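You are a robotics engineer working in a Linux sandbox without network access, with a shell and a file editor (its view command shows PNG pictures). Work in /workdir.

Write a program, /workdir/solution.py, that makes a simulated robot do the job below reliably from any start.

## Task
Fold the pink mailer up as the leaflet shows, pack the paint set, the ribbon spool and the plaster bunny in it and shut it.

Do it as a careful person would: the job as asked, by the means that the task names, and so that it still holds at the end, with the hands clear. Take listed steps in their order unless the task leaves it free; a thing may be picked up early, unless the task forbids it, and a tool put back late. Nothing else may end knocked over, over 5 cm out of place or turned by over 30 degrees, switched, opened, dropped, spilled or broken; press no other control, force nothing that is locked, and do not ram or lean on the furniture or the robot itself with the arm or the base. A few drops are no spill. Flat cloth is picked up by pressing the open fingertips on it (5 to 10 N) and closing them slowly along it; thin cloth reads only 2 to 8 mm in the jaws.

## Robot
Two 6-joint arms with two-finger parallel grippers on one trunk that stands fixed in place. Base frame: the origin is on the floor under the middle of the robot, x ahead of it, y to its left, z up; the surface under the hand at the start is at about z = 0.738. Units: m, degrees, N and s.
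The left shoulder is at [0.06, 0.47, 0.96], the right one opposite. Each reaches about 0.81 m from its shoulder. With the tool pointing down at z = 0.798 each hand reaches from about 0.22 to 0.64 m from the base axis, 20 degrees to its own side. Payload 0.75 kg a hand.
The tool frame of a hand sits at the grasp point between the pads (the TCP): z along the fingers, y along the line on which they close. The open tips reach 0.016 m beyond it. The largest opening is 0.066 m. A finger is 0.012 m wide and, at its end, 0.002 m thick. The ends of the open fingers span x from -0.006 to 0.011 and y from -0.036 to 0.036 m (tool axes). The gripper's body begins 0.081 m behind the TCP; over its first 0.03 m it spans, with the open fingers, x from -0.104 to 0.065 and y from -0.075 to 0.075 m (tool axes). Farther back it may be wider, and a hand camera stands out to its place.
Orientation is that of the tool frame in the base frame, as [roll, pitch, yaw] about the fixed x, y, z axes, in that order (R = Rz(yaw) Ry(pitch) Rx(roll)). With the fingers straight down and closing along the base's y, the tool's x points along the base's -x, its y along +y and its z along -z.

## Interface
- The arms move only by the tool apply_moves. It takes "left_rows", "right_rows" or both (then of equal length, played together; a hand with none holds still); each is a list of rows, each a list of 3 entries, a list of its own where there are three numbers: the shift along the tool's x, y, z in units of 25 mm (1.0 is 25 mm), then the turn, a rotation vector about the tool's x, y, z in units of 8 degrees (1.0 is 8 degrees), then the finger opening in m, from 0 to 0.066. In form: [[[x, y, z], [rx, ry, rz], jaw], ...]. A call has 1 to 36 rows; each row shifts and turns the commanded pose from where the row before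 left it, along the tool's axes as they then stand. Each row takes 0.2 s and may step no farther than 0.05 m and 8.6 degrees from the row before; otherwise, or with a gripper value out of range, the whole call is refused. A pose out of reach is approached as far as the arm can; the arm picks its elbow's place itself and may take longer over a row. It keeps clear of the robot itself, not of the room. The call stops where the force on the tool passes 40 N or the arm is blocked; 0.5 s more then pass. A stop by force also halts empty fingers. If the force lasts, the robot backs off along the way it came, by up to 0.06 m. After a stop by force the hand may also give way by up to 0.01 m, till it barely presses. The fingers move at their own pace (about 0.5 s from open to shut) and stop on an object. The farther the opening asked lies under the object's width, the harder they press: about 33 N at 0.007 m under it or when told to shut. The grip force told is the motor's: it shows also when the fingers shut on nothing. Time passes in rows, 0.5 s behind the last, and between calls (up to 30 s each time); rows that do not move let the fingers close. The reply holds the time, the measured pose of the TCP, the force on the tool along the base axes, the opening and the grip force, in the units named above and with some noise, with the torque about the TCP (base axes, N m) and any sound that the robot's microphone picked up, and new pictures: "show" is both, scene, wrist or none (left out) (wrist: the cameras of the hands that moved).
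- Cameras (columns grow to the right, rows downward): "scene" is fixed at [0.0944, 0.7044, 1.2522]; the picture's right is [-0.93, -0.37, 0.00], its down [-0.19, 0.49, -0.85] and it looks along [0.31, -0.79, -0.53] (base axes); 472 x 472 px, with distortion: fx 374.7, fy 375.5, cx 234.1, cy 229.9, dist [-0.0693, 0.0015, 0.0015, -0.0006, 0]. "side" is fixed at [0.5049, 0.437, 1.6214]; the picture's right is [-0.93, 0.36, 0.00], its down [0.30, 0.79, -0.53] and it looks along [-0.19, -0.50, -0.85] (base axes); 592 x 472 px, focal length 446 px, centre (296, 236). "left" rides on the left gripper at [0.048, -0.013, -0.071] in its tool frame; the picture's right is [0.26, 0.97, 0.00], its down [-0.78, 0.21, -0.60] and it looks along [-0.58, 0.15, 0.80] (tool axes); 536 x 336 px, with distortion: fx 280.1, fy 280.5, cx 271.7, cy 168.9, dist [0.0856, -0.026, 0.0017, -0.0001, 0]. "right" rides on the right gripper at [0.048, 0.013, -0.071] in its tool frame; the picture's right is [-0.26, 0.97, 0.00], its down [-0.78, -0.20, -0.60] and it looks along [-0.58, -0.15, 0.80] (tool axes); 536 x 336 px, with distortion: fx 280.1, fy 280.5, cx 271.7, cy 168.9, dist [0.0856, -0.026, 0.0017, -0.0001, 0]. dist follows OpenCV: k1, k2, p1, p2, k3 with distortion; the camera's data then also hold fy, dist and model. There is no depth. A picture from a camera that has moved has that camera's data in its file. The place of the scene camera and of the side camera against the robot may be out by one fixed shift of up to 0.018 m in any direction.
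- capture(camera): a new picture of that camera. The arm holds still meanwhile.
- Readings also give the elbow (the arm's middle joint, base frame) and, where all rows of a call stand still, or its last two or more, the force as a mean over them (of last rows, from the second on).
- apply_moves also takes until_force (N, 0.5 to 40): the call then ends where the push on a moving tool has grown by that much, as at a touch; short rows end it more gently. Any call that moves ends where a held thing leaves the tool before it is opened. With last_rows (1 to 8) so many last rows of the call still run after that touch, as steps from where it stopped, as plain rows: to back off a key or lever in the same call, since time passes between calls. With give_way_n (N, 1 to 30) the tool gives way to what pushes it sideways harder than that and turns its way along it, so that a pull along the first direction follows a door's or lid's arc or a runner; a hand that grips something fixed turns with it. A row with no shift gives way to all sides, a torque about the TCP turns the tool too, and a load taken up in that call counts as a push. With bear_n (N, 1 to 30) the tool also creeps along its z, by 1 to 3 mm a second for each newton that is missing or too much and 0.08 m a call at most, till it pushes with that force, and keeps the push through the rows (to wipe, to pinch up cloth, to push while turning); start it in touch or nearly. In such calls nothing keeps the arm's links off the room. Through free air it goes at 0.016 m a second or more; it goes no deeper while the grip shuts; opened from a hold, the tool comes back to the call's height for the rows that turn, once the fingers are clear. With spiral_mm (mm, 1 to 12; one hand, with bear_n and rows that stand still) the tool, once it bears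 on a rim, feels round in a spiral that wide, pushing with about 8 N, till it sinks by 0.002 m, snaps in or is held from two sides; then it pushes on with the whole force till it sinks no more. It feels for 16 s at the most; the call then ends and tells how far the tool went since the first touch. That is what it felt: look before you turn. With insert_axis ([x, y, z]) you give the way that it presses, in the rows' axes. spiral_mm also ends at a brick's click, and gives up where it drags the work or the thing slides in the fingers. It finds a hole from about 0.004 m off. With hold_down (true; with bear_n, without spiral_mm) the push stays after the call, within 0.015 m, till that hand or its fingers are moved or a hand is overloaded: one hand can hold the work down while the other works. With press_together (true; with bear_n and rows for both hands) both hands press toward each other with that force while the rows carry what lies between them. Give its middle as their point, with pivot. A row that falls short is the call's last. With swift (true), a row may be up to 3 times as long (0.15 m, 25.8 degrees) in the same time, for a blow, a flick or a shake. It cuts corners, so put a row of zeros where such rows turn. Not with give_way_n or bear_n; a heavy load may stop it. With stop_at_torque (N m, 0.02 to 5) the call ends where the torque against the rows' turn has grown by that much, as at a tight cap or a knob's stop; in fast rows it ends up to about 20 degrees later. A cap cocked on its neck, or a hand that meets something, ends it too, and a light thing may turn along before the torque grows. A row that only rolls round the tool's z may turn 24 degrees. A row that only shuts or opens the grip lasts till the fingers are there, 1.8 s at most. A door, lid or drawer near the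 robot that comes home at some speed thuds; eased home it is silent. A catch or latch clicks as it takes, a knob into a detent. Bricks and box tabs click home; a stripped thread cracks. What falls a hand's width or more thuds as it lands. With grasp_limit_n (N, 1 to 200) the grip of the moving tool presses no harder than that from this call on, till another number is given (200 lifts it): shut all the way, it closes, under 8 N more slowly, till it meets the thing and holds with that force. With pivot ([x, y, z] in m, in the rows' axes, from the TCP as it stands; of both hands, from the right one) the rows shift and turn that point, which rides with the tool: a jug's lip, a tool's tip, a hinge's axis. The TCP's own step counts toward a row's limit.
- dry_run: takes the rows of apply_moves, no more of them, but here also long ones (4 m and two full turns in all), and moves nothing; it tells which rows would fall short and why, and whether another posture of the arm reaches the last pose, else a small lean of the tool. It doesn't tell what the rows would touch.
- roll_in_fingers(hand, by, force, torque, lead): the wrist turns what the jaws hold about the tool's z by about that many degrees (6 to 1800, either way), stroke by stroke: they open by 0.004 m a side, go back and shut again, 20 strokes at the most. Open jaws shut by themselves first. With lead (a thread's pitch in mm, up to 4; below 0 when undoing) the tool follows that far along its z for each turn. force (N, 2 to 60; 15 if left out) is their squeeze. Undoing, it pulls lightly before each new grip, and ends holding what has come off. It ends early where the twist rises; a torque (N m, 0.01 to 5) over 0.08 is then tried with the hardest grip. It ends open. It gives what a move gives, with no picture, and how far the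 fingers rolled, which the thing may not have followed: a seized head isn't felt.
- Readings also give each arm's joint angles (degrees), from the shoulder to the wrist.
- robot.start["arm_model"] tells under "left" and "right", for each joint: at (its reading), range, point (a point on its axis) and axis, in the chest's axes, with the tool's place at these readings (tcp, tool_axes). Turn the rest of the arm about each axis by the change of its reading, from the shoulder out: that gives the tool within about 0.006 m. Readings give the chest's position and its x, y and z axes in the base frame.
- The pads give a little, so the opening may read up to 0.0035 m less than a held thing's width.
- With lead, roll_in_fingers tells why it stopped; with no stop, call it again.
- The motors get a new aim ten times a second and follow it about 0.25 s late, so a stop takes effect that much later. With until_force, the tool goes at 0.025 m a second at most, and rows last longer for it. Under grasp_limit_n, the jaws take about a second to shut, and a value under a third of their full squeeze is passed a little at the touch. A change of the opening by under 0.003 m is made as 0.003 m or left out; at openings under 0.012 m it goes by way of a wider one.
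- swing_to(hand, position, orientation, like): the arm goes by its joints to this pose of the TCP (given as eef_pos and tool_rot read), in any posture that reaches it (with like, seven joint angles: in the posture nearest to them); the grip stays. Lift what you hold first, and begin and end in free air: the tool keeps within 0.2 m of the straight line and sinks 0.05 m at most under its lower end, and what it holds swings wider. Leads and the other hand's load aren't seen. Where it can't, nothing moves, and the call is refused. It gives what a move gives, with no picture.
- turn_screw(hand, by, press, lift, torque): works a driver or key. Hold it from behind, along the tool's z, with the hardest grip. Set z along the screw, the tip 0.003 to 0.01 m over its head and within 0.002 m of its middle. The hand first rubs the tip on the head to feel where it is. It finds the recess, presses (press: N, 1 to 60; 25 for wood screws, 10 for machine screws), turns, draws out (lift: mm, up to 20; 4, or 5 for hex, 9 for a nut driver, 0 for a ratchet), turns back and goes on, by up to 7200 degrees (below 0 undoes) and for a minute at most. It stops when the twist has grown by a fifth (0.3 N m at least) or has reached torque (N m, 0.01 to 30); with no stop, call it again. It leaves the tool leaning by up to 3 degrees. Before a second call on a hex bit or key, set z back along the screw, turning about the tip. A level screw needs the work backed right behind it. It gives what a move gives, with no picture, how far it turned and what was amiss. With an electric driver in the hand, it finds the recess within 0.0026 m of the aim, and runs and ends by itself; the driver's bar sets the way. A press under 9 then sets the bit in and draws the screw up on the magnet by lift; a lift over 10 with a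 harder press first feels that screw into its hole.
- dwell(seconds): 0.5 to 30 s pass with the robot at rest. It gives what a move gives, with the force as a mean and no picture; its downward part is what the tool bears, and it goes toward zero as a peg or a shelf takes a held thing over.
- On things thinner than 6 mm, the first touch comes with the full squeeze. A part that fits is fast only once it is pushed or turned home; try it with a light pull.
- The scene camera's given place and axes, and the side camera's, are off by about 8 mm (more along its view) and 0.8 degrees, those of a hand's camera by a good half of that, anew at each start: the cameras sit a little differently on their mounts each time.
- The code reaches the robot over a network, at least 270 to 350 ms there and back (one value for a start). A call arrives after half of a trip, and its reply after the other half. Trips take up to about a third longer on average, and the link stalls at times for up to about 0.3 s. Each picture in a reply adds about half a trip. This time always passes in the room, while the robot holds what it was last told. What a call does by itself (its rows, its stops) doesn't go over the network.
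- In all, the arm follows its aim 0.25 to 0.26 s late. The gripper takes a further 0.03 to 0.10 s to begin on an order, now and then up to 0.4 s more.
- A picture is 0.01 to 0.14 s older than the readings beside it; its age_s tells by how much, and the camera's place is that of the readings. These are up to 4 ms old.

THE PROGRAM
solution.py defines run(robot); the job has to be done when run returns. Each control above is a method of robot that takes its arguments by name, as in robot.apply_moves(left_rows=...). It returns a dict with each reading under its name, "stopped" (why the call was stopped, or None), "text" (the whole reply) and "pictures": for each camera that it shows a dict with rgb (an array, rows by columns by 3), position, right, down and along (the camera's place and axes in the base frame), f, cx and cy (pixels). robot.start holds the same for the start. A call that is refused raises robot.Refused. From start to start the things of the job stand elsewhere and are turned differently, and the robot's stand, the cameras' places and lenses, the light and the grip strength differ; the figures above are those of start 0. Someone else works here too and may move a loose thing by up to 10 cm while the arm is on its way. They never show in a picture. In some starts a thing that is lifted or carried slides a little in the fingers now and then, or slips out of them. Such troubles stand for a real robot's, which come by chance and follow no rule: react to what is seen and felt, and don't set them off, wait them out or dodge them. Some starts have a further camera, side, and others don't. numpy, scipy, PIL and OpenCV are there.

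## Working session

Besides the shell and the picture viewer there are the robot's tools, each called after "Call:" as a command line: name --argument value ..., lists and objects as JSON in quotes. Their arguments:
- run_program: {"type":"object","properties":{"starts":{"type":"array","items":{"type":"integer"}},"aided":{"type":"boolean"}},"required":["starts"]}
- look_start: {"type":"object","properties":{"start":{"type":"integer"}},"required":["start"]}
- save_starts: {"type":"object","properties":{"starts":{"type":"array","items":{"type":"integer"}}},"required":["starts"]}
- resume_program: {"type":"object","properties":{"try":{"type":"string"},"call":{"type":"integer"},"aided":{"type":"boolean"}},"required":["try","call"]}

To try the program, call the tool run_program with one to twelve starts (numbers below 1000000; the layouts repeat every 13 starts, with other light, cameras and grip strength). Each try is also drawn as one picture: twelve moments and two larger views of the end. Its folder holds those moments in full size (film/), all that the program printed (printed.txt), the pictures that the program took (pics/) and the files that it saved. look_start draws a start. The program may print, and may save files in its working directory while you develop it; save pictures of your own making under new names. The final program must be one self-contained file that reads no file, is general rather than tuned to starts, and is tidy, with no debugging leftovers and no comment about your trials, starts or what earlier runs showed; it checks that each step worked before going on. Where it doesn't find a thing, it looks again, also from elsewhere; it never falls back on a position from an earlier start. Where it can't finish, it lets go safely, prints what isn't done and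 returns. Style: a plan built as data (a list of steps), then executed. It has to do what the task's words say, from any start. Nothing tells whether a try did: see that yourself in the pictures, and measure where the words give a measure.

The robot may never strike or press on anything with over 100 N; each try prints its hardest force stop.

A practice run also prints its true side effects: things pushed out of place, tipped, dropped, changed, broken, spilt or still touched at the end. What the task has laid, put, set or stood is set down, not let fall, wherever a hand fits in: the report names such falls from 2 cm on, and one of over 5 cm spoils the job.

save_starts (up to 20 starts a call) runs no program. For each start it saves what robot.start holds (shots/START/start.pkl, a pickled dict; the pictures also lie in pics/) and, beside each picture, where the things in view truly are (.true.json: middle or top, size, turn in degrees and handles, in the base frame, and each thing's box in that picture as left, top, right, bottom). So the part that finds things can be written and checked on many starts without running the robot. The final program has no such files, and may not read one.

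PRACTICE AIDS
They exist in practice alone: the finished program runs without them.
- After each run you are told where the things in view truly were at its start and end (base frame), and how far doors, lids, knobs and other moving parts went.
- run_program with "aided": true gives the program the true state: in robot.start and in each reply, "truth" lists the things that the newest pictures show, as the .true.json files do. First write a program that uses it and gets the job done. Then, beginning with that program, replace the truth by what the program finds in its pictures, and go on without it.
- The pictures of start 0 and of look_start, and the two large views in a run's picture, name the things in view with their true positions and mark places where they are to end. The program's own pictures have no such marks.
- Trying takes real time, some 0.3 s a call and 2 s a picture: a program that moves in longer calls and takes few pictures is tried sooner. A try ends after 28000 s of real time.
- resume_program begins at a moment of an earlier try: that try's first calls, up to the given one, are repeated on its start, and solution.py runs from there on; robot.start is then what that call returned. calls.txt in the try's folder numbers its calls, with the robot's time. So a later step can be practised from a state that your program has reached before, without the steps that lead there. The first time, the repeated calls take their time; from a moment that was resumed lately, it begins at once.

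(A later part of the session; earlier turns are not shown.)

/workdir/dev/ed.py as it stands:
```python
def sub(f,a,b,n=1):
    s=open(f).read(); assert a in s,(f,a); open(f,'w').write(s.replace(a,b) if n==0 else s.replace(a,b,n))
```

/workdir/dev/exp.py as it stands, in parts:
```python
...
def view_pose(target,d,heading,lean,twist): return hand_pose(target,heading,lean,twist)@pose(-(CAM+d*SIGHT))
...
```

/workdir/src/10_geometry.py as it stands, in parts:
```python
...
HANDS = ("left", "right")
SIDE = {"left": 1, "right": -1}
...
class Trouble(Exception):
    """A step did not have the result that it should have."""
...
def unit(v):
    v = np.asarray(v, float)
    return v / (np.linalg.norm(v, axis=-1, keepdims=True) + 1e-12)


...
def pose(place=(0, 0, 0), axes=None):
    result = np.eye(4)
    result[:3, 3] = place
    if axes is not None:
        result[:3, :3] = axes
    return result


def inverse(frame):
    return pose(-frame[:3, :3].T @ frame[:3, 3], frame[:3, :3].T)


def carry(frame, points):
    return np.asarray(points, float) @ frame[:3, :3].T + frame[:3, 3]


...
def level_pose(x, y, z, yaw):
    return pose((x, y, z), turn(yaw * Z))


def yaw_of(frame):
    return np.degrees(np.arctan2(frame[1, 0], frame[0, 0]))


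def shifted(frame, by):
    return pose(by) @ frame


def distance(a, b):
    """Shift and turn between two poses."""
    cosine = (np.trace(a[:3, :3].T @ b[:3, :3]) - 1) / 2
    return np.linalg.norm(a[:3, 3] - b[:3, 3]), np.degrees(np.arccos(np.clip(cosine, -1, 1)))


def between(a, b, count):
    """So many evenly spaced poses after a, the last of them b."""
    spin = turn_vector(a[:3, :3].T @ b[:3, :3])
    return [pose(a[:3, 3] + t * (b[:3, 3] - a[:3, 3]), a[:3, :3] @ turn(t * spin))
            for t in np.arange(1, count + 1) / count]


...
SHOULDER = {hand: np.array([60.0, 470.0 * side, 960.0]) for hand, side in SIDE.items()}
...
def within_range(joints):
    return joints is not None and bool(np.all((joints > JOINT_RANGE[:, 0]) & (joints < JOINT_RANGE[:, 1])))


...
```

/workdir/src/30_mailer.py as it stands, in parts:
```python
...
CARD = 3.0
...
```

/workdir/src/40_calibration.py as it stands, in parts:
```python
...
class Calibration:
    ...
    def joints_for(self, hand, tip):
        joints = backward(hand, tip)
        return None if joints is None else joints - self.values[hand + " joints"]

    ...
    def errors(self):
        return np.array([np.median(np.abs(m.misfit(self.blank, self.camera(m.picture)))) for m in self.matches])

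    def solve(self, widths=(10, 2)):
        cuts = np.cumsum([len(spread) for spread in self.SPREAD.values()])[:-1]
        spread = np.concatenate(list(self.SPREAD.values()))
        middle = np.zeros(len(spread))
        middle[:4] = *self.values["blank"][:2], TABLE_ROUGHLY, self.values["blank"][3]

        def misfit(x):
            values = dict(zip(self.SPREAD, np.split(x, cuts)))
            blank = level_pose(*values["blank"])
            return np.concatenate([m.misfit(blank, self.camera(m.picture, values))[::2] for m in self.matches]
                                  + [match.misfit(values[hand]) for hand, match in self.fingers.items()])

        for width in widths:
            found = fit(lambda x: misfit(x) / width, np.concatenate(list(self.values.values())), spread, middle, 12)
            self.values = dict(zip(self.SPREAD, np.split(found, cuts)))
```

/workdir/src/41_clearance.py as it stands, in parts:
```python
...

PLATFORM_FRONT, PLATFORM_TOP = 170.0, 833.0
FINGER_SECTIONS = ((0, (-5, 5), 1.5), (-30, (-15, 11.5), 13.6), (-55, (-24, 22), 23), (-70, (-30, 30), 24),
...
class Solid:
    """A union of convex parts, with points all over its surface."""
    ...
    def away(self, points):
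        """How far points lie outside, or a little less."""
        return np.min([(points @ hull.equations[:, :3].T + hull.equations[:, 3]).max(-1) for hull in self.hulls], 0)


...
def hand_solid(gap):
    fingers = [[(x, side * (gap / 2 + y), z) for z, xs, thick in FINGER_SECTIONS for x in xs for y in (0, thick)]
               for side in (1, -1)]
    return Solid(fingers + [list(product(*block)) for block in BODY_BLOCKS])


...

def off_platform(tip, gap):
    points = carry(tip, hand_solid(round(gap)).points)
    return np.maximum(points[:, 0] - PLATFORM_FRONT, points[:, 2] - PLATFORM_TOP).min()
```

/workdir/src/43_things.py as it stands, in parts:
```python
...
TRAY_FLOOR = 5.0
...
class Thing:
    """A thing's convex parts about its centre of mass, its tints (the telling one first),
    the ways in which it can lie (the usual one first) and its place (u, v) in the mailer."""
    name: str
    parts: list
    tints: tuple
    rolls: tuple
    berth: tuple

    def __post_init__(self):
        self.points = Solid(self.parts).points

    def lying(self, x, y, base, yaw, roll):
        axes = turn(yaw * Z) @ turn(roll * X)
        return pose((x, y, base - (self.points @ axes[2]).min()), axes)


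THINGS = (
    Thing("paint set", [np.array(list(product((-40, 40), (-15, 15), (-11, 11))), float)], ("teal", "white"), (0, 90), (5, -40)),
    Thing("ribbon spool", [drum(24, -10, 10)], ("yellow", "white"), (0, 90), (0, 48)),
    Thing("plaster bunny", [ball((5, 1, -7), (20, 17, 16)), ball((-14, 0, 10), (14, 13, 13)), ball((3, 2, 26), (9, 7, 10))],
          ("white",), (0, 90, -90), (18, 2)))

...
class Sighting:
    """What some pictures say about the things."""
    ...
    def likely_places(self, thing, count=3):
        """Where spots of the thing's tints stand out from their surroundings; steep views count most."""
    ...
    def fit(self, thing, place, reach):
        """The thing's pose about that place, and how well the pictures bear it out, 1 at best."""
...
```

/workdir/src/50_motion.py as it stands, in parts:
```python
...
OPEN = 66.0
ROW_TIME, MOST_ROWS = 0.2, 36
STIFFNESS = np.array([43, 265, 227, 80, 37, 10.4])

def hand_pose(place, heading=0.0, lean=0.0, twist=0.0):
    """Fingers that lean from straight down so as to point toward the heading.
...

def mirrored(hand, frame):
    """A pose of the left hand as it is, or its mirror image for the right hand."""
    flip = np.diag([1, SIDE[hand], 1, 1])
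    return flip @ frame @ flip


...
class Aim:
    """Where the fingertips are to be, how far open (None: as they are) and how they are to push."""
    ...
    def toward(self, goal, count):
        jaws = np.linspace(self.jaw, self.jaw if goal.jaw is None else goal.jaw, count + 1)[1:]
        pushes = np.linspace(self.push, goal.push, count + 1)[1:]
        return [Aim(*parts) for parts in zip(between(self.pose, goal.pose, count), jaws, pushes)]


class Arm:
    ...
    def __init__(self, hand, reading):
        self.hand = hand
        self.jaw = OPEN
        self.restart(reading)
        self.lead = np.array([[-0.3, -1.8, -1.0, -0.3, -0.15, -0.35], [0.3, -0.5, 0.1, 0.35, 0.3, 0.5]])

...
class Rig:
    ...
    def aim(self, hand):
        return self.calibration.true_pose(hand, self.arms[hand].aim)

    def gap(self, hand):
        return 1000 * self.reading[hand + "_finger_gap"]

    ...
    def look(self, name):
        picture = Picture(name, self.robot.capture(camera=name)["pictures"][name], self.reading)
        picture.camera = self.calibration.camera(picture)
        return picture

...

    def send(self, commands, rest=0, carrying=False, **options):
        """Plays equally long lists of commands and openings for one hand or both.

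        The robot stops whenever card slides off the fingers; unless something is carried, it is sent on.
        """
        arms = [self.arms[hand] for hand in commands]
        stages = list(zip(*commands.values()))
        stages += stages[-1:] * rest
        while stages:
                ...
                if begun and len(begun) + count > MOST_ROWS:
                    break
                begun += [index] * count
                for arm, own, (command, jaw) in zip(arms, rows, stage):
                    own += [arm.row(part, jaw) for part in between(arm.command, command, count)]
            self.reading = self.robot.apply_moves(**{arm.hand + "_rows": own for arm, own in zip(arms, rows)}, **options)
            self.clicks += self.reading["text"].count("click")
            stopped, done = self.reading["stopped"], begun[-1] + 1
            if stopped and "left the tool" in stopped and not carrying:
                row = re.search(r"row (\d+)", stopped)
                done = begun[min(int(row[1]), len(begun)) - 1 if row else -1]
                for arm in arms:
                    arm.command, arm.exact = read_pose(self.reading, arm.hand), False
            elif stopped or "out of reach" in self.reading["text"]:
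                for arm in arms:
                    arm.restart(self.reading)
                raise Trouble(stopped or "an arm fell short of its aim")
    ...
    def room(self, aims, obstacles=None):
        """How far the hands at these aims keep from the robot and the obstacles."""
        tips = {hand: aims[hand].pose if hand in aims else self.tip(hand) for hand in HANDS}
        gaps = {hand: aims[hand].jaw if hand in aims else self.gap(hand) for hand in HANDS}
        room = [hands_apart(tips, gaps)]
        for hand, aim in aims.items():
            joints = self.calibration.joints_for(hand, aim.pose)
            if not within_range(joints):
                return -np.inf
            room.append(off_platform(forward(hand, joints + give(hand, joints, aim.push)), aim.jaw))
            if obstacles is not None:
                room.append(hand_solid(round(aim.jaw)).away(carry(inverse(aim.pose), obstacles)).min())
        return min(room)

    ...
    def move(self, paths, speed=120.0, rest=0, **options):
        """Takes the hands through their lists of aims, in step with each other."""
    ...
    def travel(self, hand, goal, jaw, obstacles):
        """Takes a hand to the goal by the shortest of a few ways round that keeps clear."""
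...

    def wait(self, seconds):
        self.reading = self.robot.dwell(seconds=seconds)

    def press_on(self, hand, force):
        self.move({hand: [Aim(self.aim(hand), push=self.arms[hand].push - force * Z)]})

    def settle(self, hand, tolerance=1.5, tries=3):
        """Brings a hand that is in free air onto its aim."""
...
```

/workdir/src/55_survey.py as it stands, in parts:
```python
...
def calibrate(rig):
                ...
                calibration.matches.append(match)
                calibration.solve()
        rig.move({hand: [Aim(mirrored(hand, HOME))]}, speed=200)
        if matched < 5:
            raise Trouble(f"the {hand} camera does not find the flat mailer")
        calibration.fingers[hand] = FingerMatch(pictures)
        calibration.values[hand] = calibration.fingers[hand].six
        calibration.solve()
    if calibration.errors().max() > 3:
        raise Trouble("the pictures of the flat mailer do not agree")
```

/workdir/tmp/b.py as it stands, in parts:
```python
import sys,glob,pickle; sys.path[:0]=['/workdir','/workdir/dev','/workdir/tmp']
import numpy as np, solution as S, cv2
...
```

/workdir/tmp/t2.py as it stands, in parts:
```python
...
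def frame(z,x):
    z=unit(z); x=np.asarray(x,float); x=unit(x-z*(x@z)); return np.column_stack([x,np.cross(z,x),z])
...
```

```bash
cd /workdir && cp -r src tmp/src_before_job && python3 - <<'EOF'
import sys; sys.path.insert(0,'dev')
from ed import sub
f='src/41_clearance.py'
sub(f,"PLATFORM_FRONT, PLATFORM_TOP = 170.0, 833.0","PLATFORM_FRONT, PLATFORM_END, PLATFORM_TOP = 170.0, 610.0, 833.0")
sub(f,'''def off_platform(tip, gap):
    points = carry(tip, hand_solid(round(gap)).points)
    return np.maximum(points[:, 0] - PLATFORM_FRONT, points[:, 2] - PLATFORM_TOP).min()''','''def off_platform(tip, gap):
    """How far a hand keeps from the robot's platform, and from the walls that may stand at its ends."""
    x, y, z = carry(tip, hand_solid(round(gap)).points).T
    return min(np.maximum(x - PLATFORM_FRONT, z - PLATFORM_TOP).min(), PLATFORM_END - np.abs(y).max())''')
f='src/50_motion.py'
sub(f,'''        self.jaw = OPEN
''','''        self.jaw, self.load = OPEN, None
''')
sub(f,"def send(self, commands, rest=0, carrying=False, **options):","def send(self, commands, rest=0, **options):")
sub(f,'''and not carrying:''','''and not any(arm.load for arm in arms):''')
sub(f,'''        gaps = {hand: aims[hand].jaw if hand in aims else self.gap(hand) for hand in HANDS}
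''','''        gaps = {hand: aims[hand].jaw if hand in aims and not self.arms[hand].load else self.gap(hand) for hand in HANDS}
''')
sub(f,'''aim.push)), aim.jaw))
            if obstacles is not None:
                room.append(hand_solid(round(aim.jaw)).away(carry(inverse(aim.pose), obstacles)).min())
''','''aim.push)), gaps[hand]))
            if obstacles is not None:
                solids = filter(None, (hand_solid(round(gaps[hand])), self.arms[hand].load))
                room += [solid.away(carry(inverse(aim.pose), obstacles)).min() for solid in solids]
''')
sub(f,'''    def wait(self, seconds):
        self.reading = self.robot.dwell(seconds=seconds)

    def press_on(self, hand, force):
        self.move({hand: [Aim(self.aim(hand), push=self.arms[hand].push - force * Z)]})

''','')
sub(f,'''def mirrored(hand, frame):''','''def view_pose(hand, target, away, lean, twist):
    """A hand whose camera shows the target from that far away, just past the fingertips."""
    place = (LENS + away * SIGHT) * (1, SIDE[hand], 1)
    return hand_pose(target, twist, lean, twist) @ pose(-place)


def mirrored(hand, frame):''')
sub(f,'''STIFFNESS = np''','''LENS, SIGHT = np.array([45, -13, -87.0]), unit([-0.45, 0.11, 0.88])
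STIFFNESS = np''')
f='src/55_survey.py'
sub(f,"    if calibration.errors().max() > 3:","    if not calibration.credible():")
f='src/40_calibration.py'
sub(f,'''    def solve(self''','''    def credible(self):
        sizes = [np.abs(self.values[name] / spread).max() for name, spread in self.SPREAD.items() if name != "blank"]
        return self.errors().max() < 2 and max(sizes) < 5

    def solve(self''')
EOF
cat > src/74_packing.py <<'EOF'


# ---------------------------------------------------------------- packing

PACKER = "right"
GENTLE_GRIP, FULL_GRIP = 13, 200
LEANS = (0, 8, -8, 16, -16, 24, -24, 34, -34, 46, -46)
LOOKOUTS = ((380, -400), (560, -380), (580, -130), (400, -150), (330, 60))
LEAST_BACKING = 0.28


def look_at(job, target, away):
    """A picture of the target from as steeply above it as the packing hand can get."""
    rig, obstacles = job.rig, job.obstacles()
    twists = yaw_of(rig.aim(PACKER)) + 60 * job.attempt + np.array([0, 40, -40, 80, -80, 130, -130, 180])
    for lean, twist in product((20, 4, -12, -28), twists):
        tip = view_pose(PACKER, target, away, lean, twist)
        if ease(job, tip, OPEN, obstacles) > 20:
            rig.travel(PACKER, tip, OPEN, obstacles)
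            return rig.look(PACKER)
    raise Trouble("the hand's camera cannot be brought over that place")


def ease(job, tip, jaw, obstacles):
    """The room that the packing hand has at a pose; none if the arm would be at full stretch."""
    joints = job.rig.calibration.joints_for(PACKER, tip)
    return job.rig.room({PACKER: Aim(tip, jaw)}, obstacles) if within_range(joints) and joints[2] > 28 else -np.inf


def find_things(job):
    """Looks over the table, from one place after another, until all things that are not packed are seen."""
    pictures = [job.rig.look(name) for name in job.rig.fixed_cameras]
    missing = [thing for thing in THINGS if thing not in job.packed]
    for number, place in enumerate(LOOKOUTS):
        pictures.append(look_at(job, (*place, job.table), 330))
        if number < 2:
            continue
        sighting = Sighting(pictures, job.table)
        for thing in list(missing):
            finds = [sighting.fit(thing, place, 18) for place in sighting.likely_places(thing)]
            where, backing = max(finds, key=lambda find: find[1], default=(None, 0))
            if backing > LEAST_BACKING:
                job.loose[thing] = where
                missing.remove(thing)
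        if not missing:
            return
    raise Trouble(f"the {missing[0].name} is not to be seen")


def examine(job, thing):
    """The thing's pose, from a close look; if it is not where it was, it is sought anew."""
    for _ in range(2):
        if thing not in job.loose:
            find_things(job)
        place = job.loose[thing][:3, 3]
        where, backing = Sighting([look_at(job, place, 200)], job.table).fit(thing, place[:2], 12)
        if backing > LEAST_BACKING:
            job.loose[thing] = where
            return where
        del job.loose[thing]
    raise Trouble(f"the {thing.name} is not where it seemed to be")


@dataclass
class Transfer:
    """The hand's poses for taking a thing of that width and for setting it down."""
    take: np.ndarray
    put: np.ndarray
    width: float

    @property
    def jaw(self):
        return min(OPEN, self.width + 26)

    @property
    def lookout(self):
        return shifted(self.take, 40 * Z) @ pose((30, 0, -55))


def plan_transfer(job, thing, goal, slack):
    """The roomiest way to take a thing across its narrow side, give or take the slack, and to set it
    down at the goal with that side along the goal's y; None if the arm cannot do that."""
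    def pads(place, lean, twist):
        return hand_pose(place + height * Z, twist, lean, twist) @ pose(8 * Z)

    @lru_cache(None)
    def setting(lean, flip):
        put = goal @ pads(np.zeros(3), lean, flip)
        return put, min(ease(job, shifted(put, lift * Z), narrowest + 6, card) for lift in (0, 45, 95))

    where, card, obstacles = job.loose[thing], job.card(), job.obstacles(but=thing)
    points = carry(where, thing.points)
    foot, height = np.r_[where[:2, 3], points[:, 2].min()], min(16, 0.62 * np.ptp(points[:, 2]))
    spans = {twist: (points - foot) @ toward(twist + 90) for twist in yaw_of(where) + np.arange(0, 360, 15)}
    narrowest, best = min(map(np.ptp, spans.values())), (-np.inf, None)
    for (twist, span), lean, flip in product(spans.items(), LEANS, (0, 180)):
        put, put_room = setting(lean, flip)
        score = 2 * min(put_room, 4) - 0.2 * abs(lean) - 2 * np.ptp(span)
        if np.ptp(span) > narrowest + slack or put_room < -1 or score + 10 < best[0]:
            continue
        plan = Transfer(pads(foot + toward(twist + 90) * (span.max() + span.min()) / 2, lean, twist), put, np.ptp(span))
        room = min(ease(job, tip, plan.jaw, obstacles) for tip in (plan.take, shifted(plan.take, 70 * Z), plan.lookout))
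        if room > 2:
            first, last = (job.rig.calibration.joints_for(PACKER, tip) for tip in (plan.take, put))
            best = max(best, (score + min(room, 10) - 0.02 * np.abs(last - first).max(), plan), key=lambda pair: pair[0])
    return best[1]


def lower(rig, goal):
    """Goes down to the goal in short steps until something bears the hand; tells how far above it that is."""
    rig.settle(PACKER)
    start = rig.aim(PACKER)
    for tip in between(start, goal, int(distance(start, goal)[0] / 7) + 1):
        rig.move({PACKER: [Aim(tip)]}, speed=40)
        if (rig.tip(PACKER) - tip)[2, 3] > 4.5:
            rig.move({PACKER: [Aim(shifted(rig.tip(PACKER), -Z))]})
            break
    return (rig.tip(PACKER) - goal)[2, 3]


def take(job, thing, plan):
    rig, where = job.rig, job.loose[thing]
    rig.travel(PACKER, plan.lookout, OPEN, job.obstacles())
    seen, backing = Sighting([rig.look(PACKER)], job.table).fit(thing, where[:2, 3], 8)
    if backing < LEAST_BACKING / 2 or distance(seen, where)[0] > 12:
        raise Trouble(f"the {thing.name} is no longer where it was")
    tip = shifted(plan.take, (seen - where)[:3, 3] * (0.5, 0.5, 0))
    rig.move({PACKER: [Aim(shifted(tip, 70 * Z), plan.jaw)]})
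    if lower(rig, tip) > 5:
        raise Trouble(f"the fingers met something on their way down to the {thing.name}")
    rig.move({PACKER: [Aim(tip, 0)]}, rest=6, grasp_limit_n=GENTLE_GRIP)
    if abs(rig.gap(PACKER) - plan.width) > 12:
        raise Trouble(f"the fingers missed the {thing.name}")
    rig.arms[PACKER].load = Solid([carry(inverse(plan.take) @ job.loose.pop(thing), part) for part in thing.parts])
    rig.move({PACKER: [Aim(shifted(tip, 25 * Z))]}, speed=50)


def put(job, tip, lift):
    """Sets down what the hand carries, from that far above the pose."""
    rig = job.rig
    rig.travel(PACKER, shifted(tip, lift * Z), 0, job.obstacles())
    if rig.gap(PACKER) < 10:
        raise Trouble("the thing has slipped out of the fingers")
    if lower(rig, shifted(tip, -2 * Z)) > 16:
        rig.move({PACKER: [Aim(shifted(tip, lift * Z))]}, speed=50)
        raise Trouble("something is in the way of setting it down")
    tip = rig.aim(PACKER)
    rig.arms[PACKER].load = None
    rig.move({PACKER: [Aim(tip, rig.gap(PACKER) + 8)]}, rest=3, grasp_limit_n=FULL_GRIP)
    rig.move({PACKER: [Aim(shifted(tip, 85 * Z))]}, speed=50)


def transfer(job, thing, plan, lift):
    """Carries the thing as planned, or else back; tells where it has been set down."""
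    where = job.loose[thing]
    take(job, thing, plan)
    try:
        put(job, plan.put, lift)
    except Trouble:
        if job.rig.arms[PACKER].load and job.rig.gap(PACKER) > 10:
            put(job, plan.take, 25)
        raise
    return plan.put @ inverse(plan.take) @ where


def bring_nearer(job, thing):
    """Sets a thing down where a packed one stood, turned so that it is easy to take."""
    for place in sorted(job.vacated, key=lambda place: np.linalg.norm(place - SHOULDER[PACKER][:2])):
        bearing = np.degrees(np.arctan2(*(place - SHOULDER[PACKER][:2])[::-1]))
        plan = plan_transfer(job, thing, level_pose(*place, job.table + TRAY_FLOOR, bearing), 8)
        if plan:
            job.loose[thing] = transfer(job, thing, plan, 25)
            return
    raise Trouble(f"the hand cannot get at the {thing.name}")


def pack(job, thing):
    def planned():
        examine(job, thing)
        return plan_transfer(job, thing, job.frame @ level_pose(*thing.berth[:2], CARD, thing.berth[2]), 1)

    plan = planned()
    if not plan:
        bring_nearer(job, thing)
        plan = planned()
    if not plan:
        raise Trouble(f"the hand finds no way to put the {thing.name} in")
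    job.packed[thing] = inverse(job.frame) @ transfer(job, thing, plan, 95)
    job.vacated.append(plan.take[:2, 3])
    check_contents(job)


def check_contents(job):
    """Looks into the mailer for all that has been put in."""
    sighting = Sighting([look_at(job, job.frame[:3, 3], 290)], job.table + CARD - TRAY_FLOOR)
    for thing, where in list(job.packed.items()):
        seen, backing = sighting.fit(thing, (job.frame @ where)[:2, 3], 8)
        job.packed[thing] = inverse(job.frame) @ seen
        print('contents', thing.name, job.packed[thing][:3, 3], round(backing, 2))
EOF
python3 - <<'EOF'
import sys; sys.path.insert(0,'/workdir/dev')
from ed import sub
f='/workdir/src/43_things.py'
sub(f,"(5, -40))","(5, -40, 0))"); sub(f,"(0, 48))","(0, 48, 90))"); sub(f,"(18, 2))","(18, 2, 0))")
sub(f,"its place (u, v) in the mailer","its place (u, v, yaw) in the mailer")
EOF
```

```text
(no output)
```

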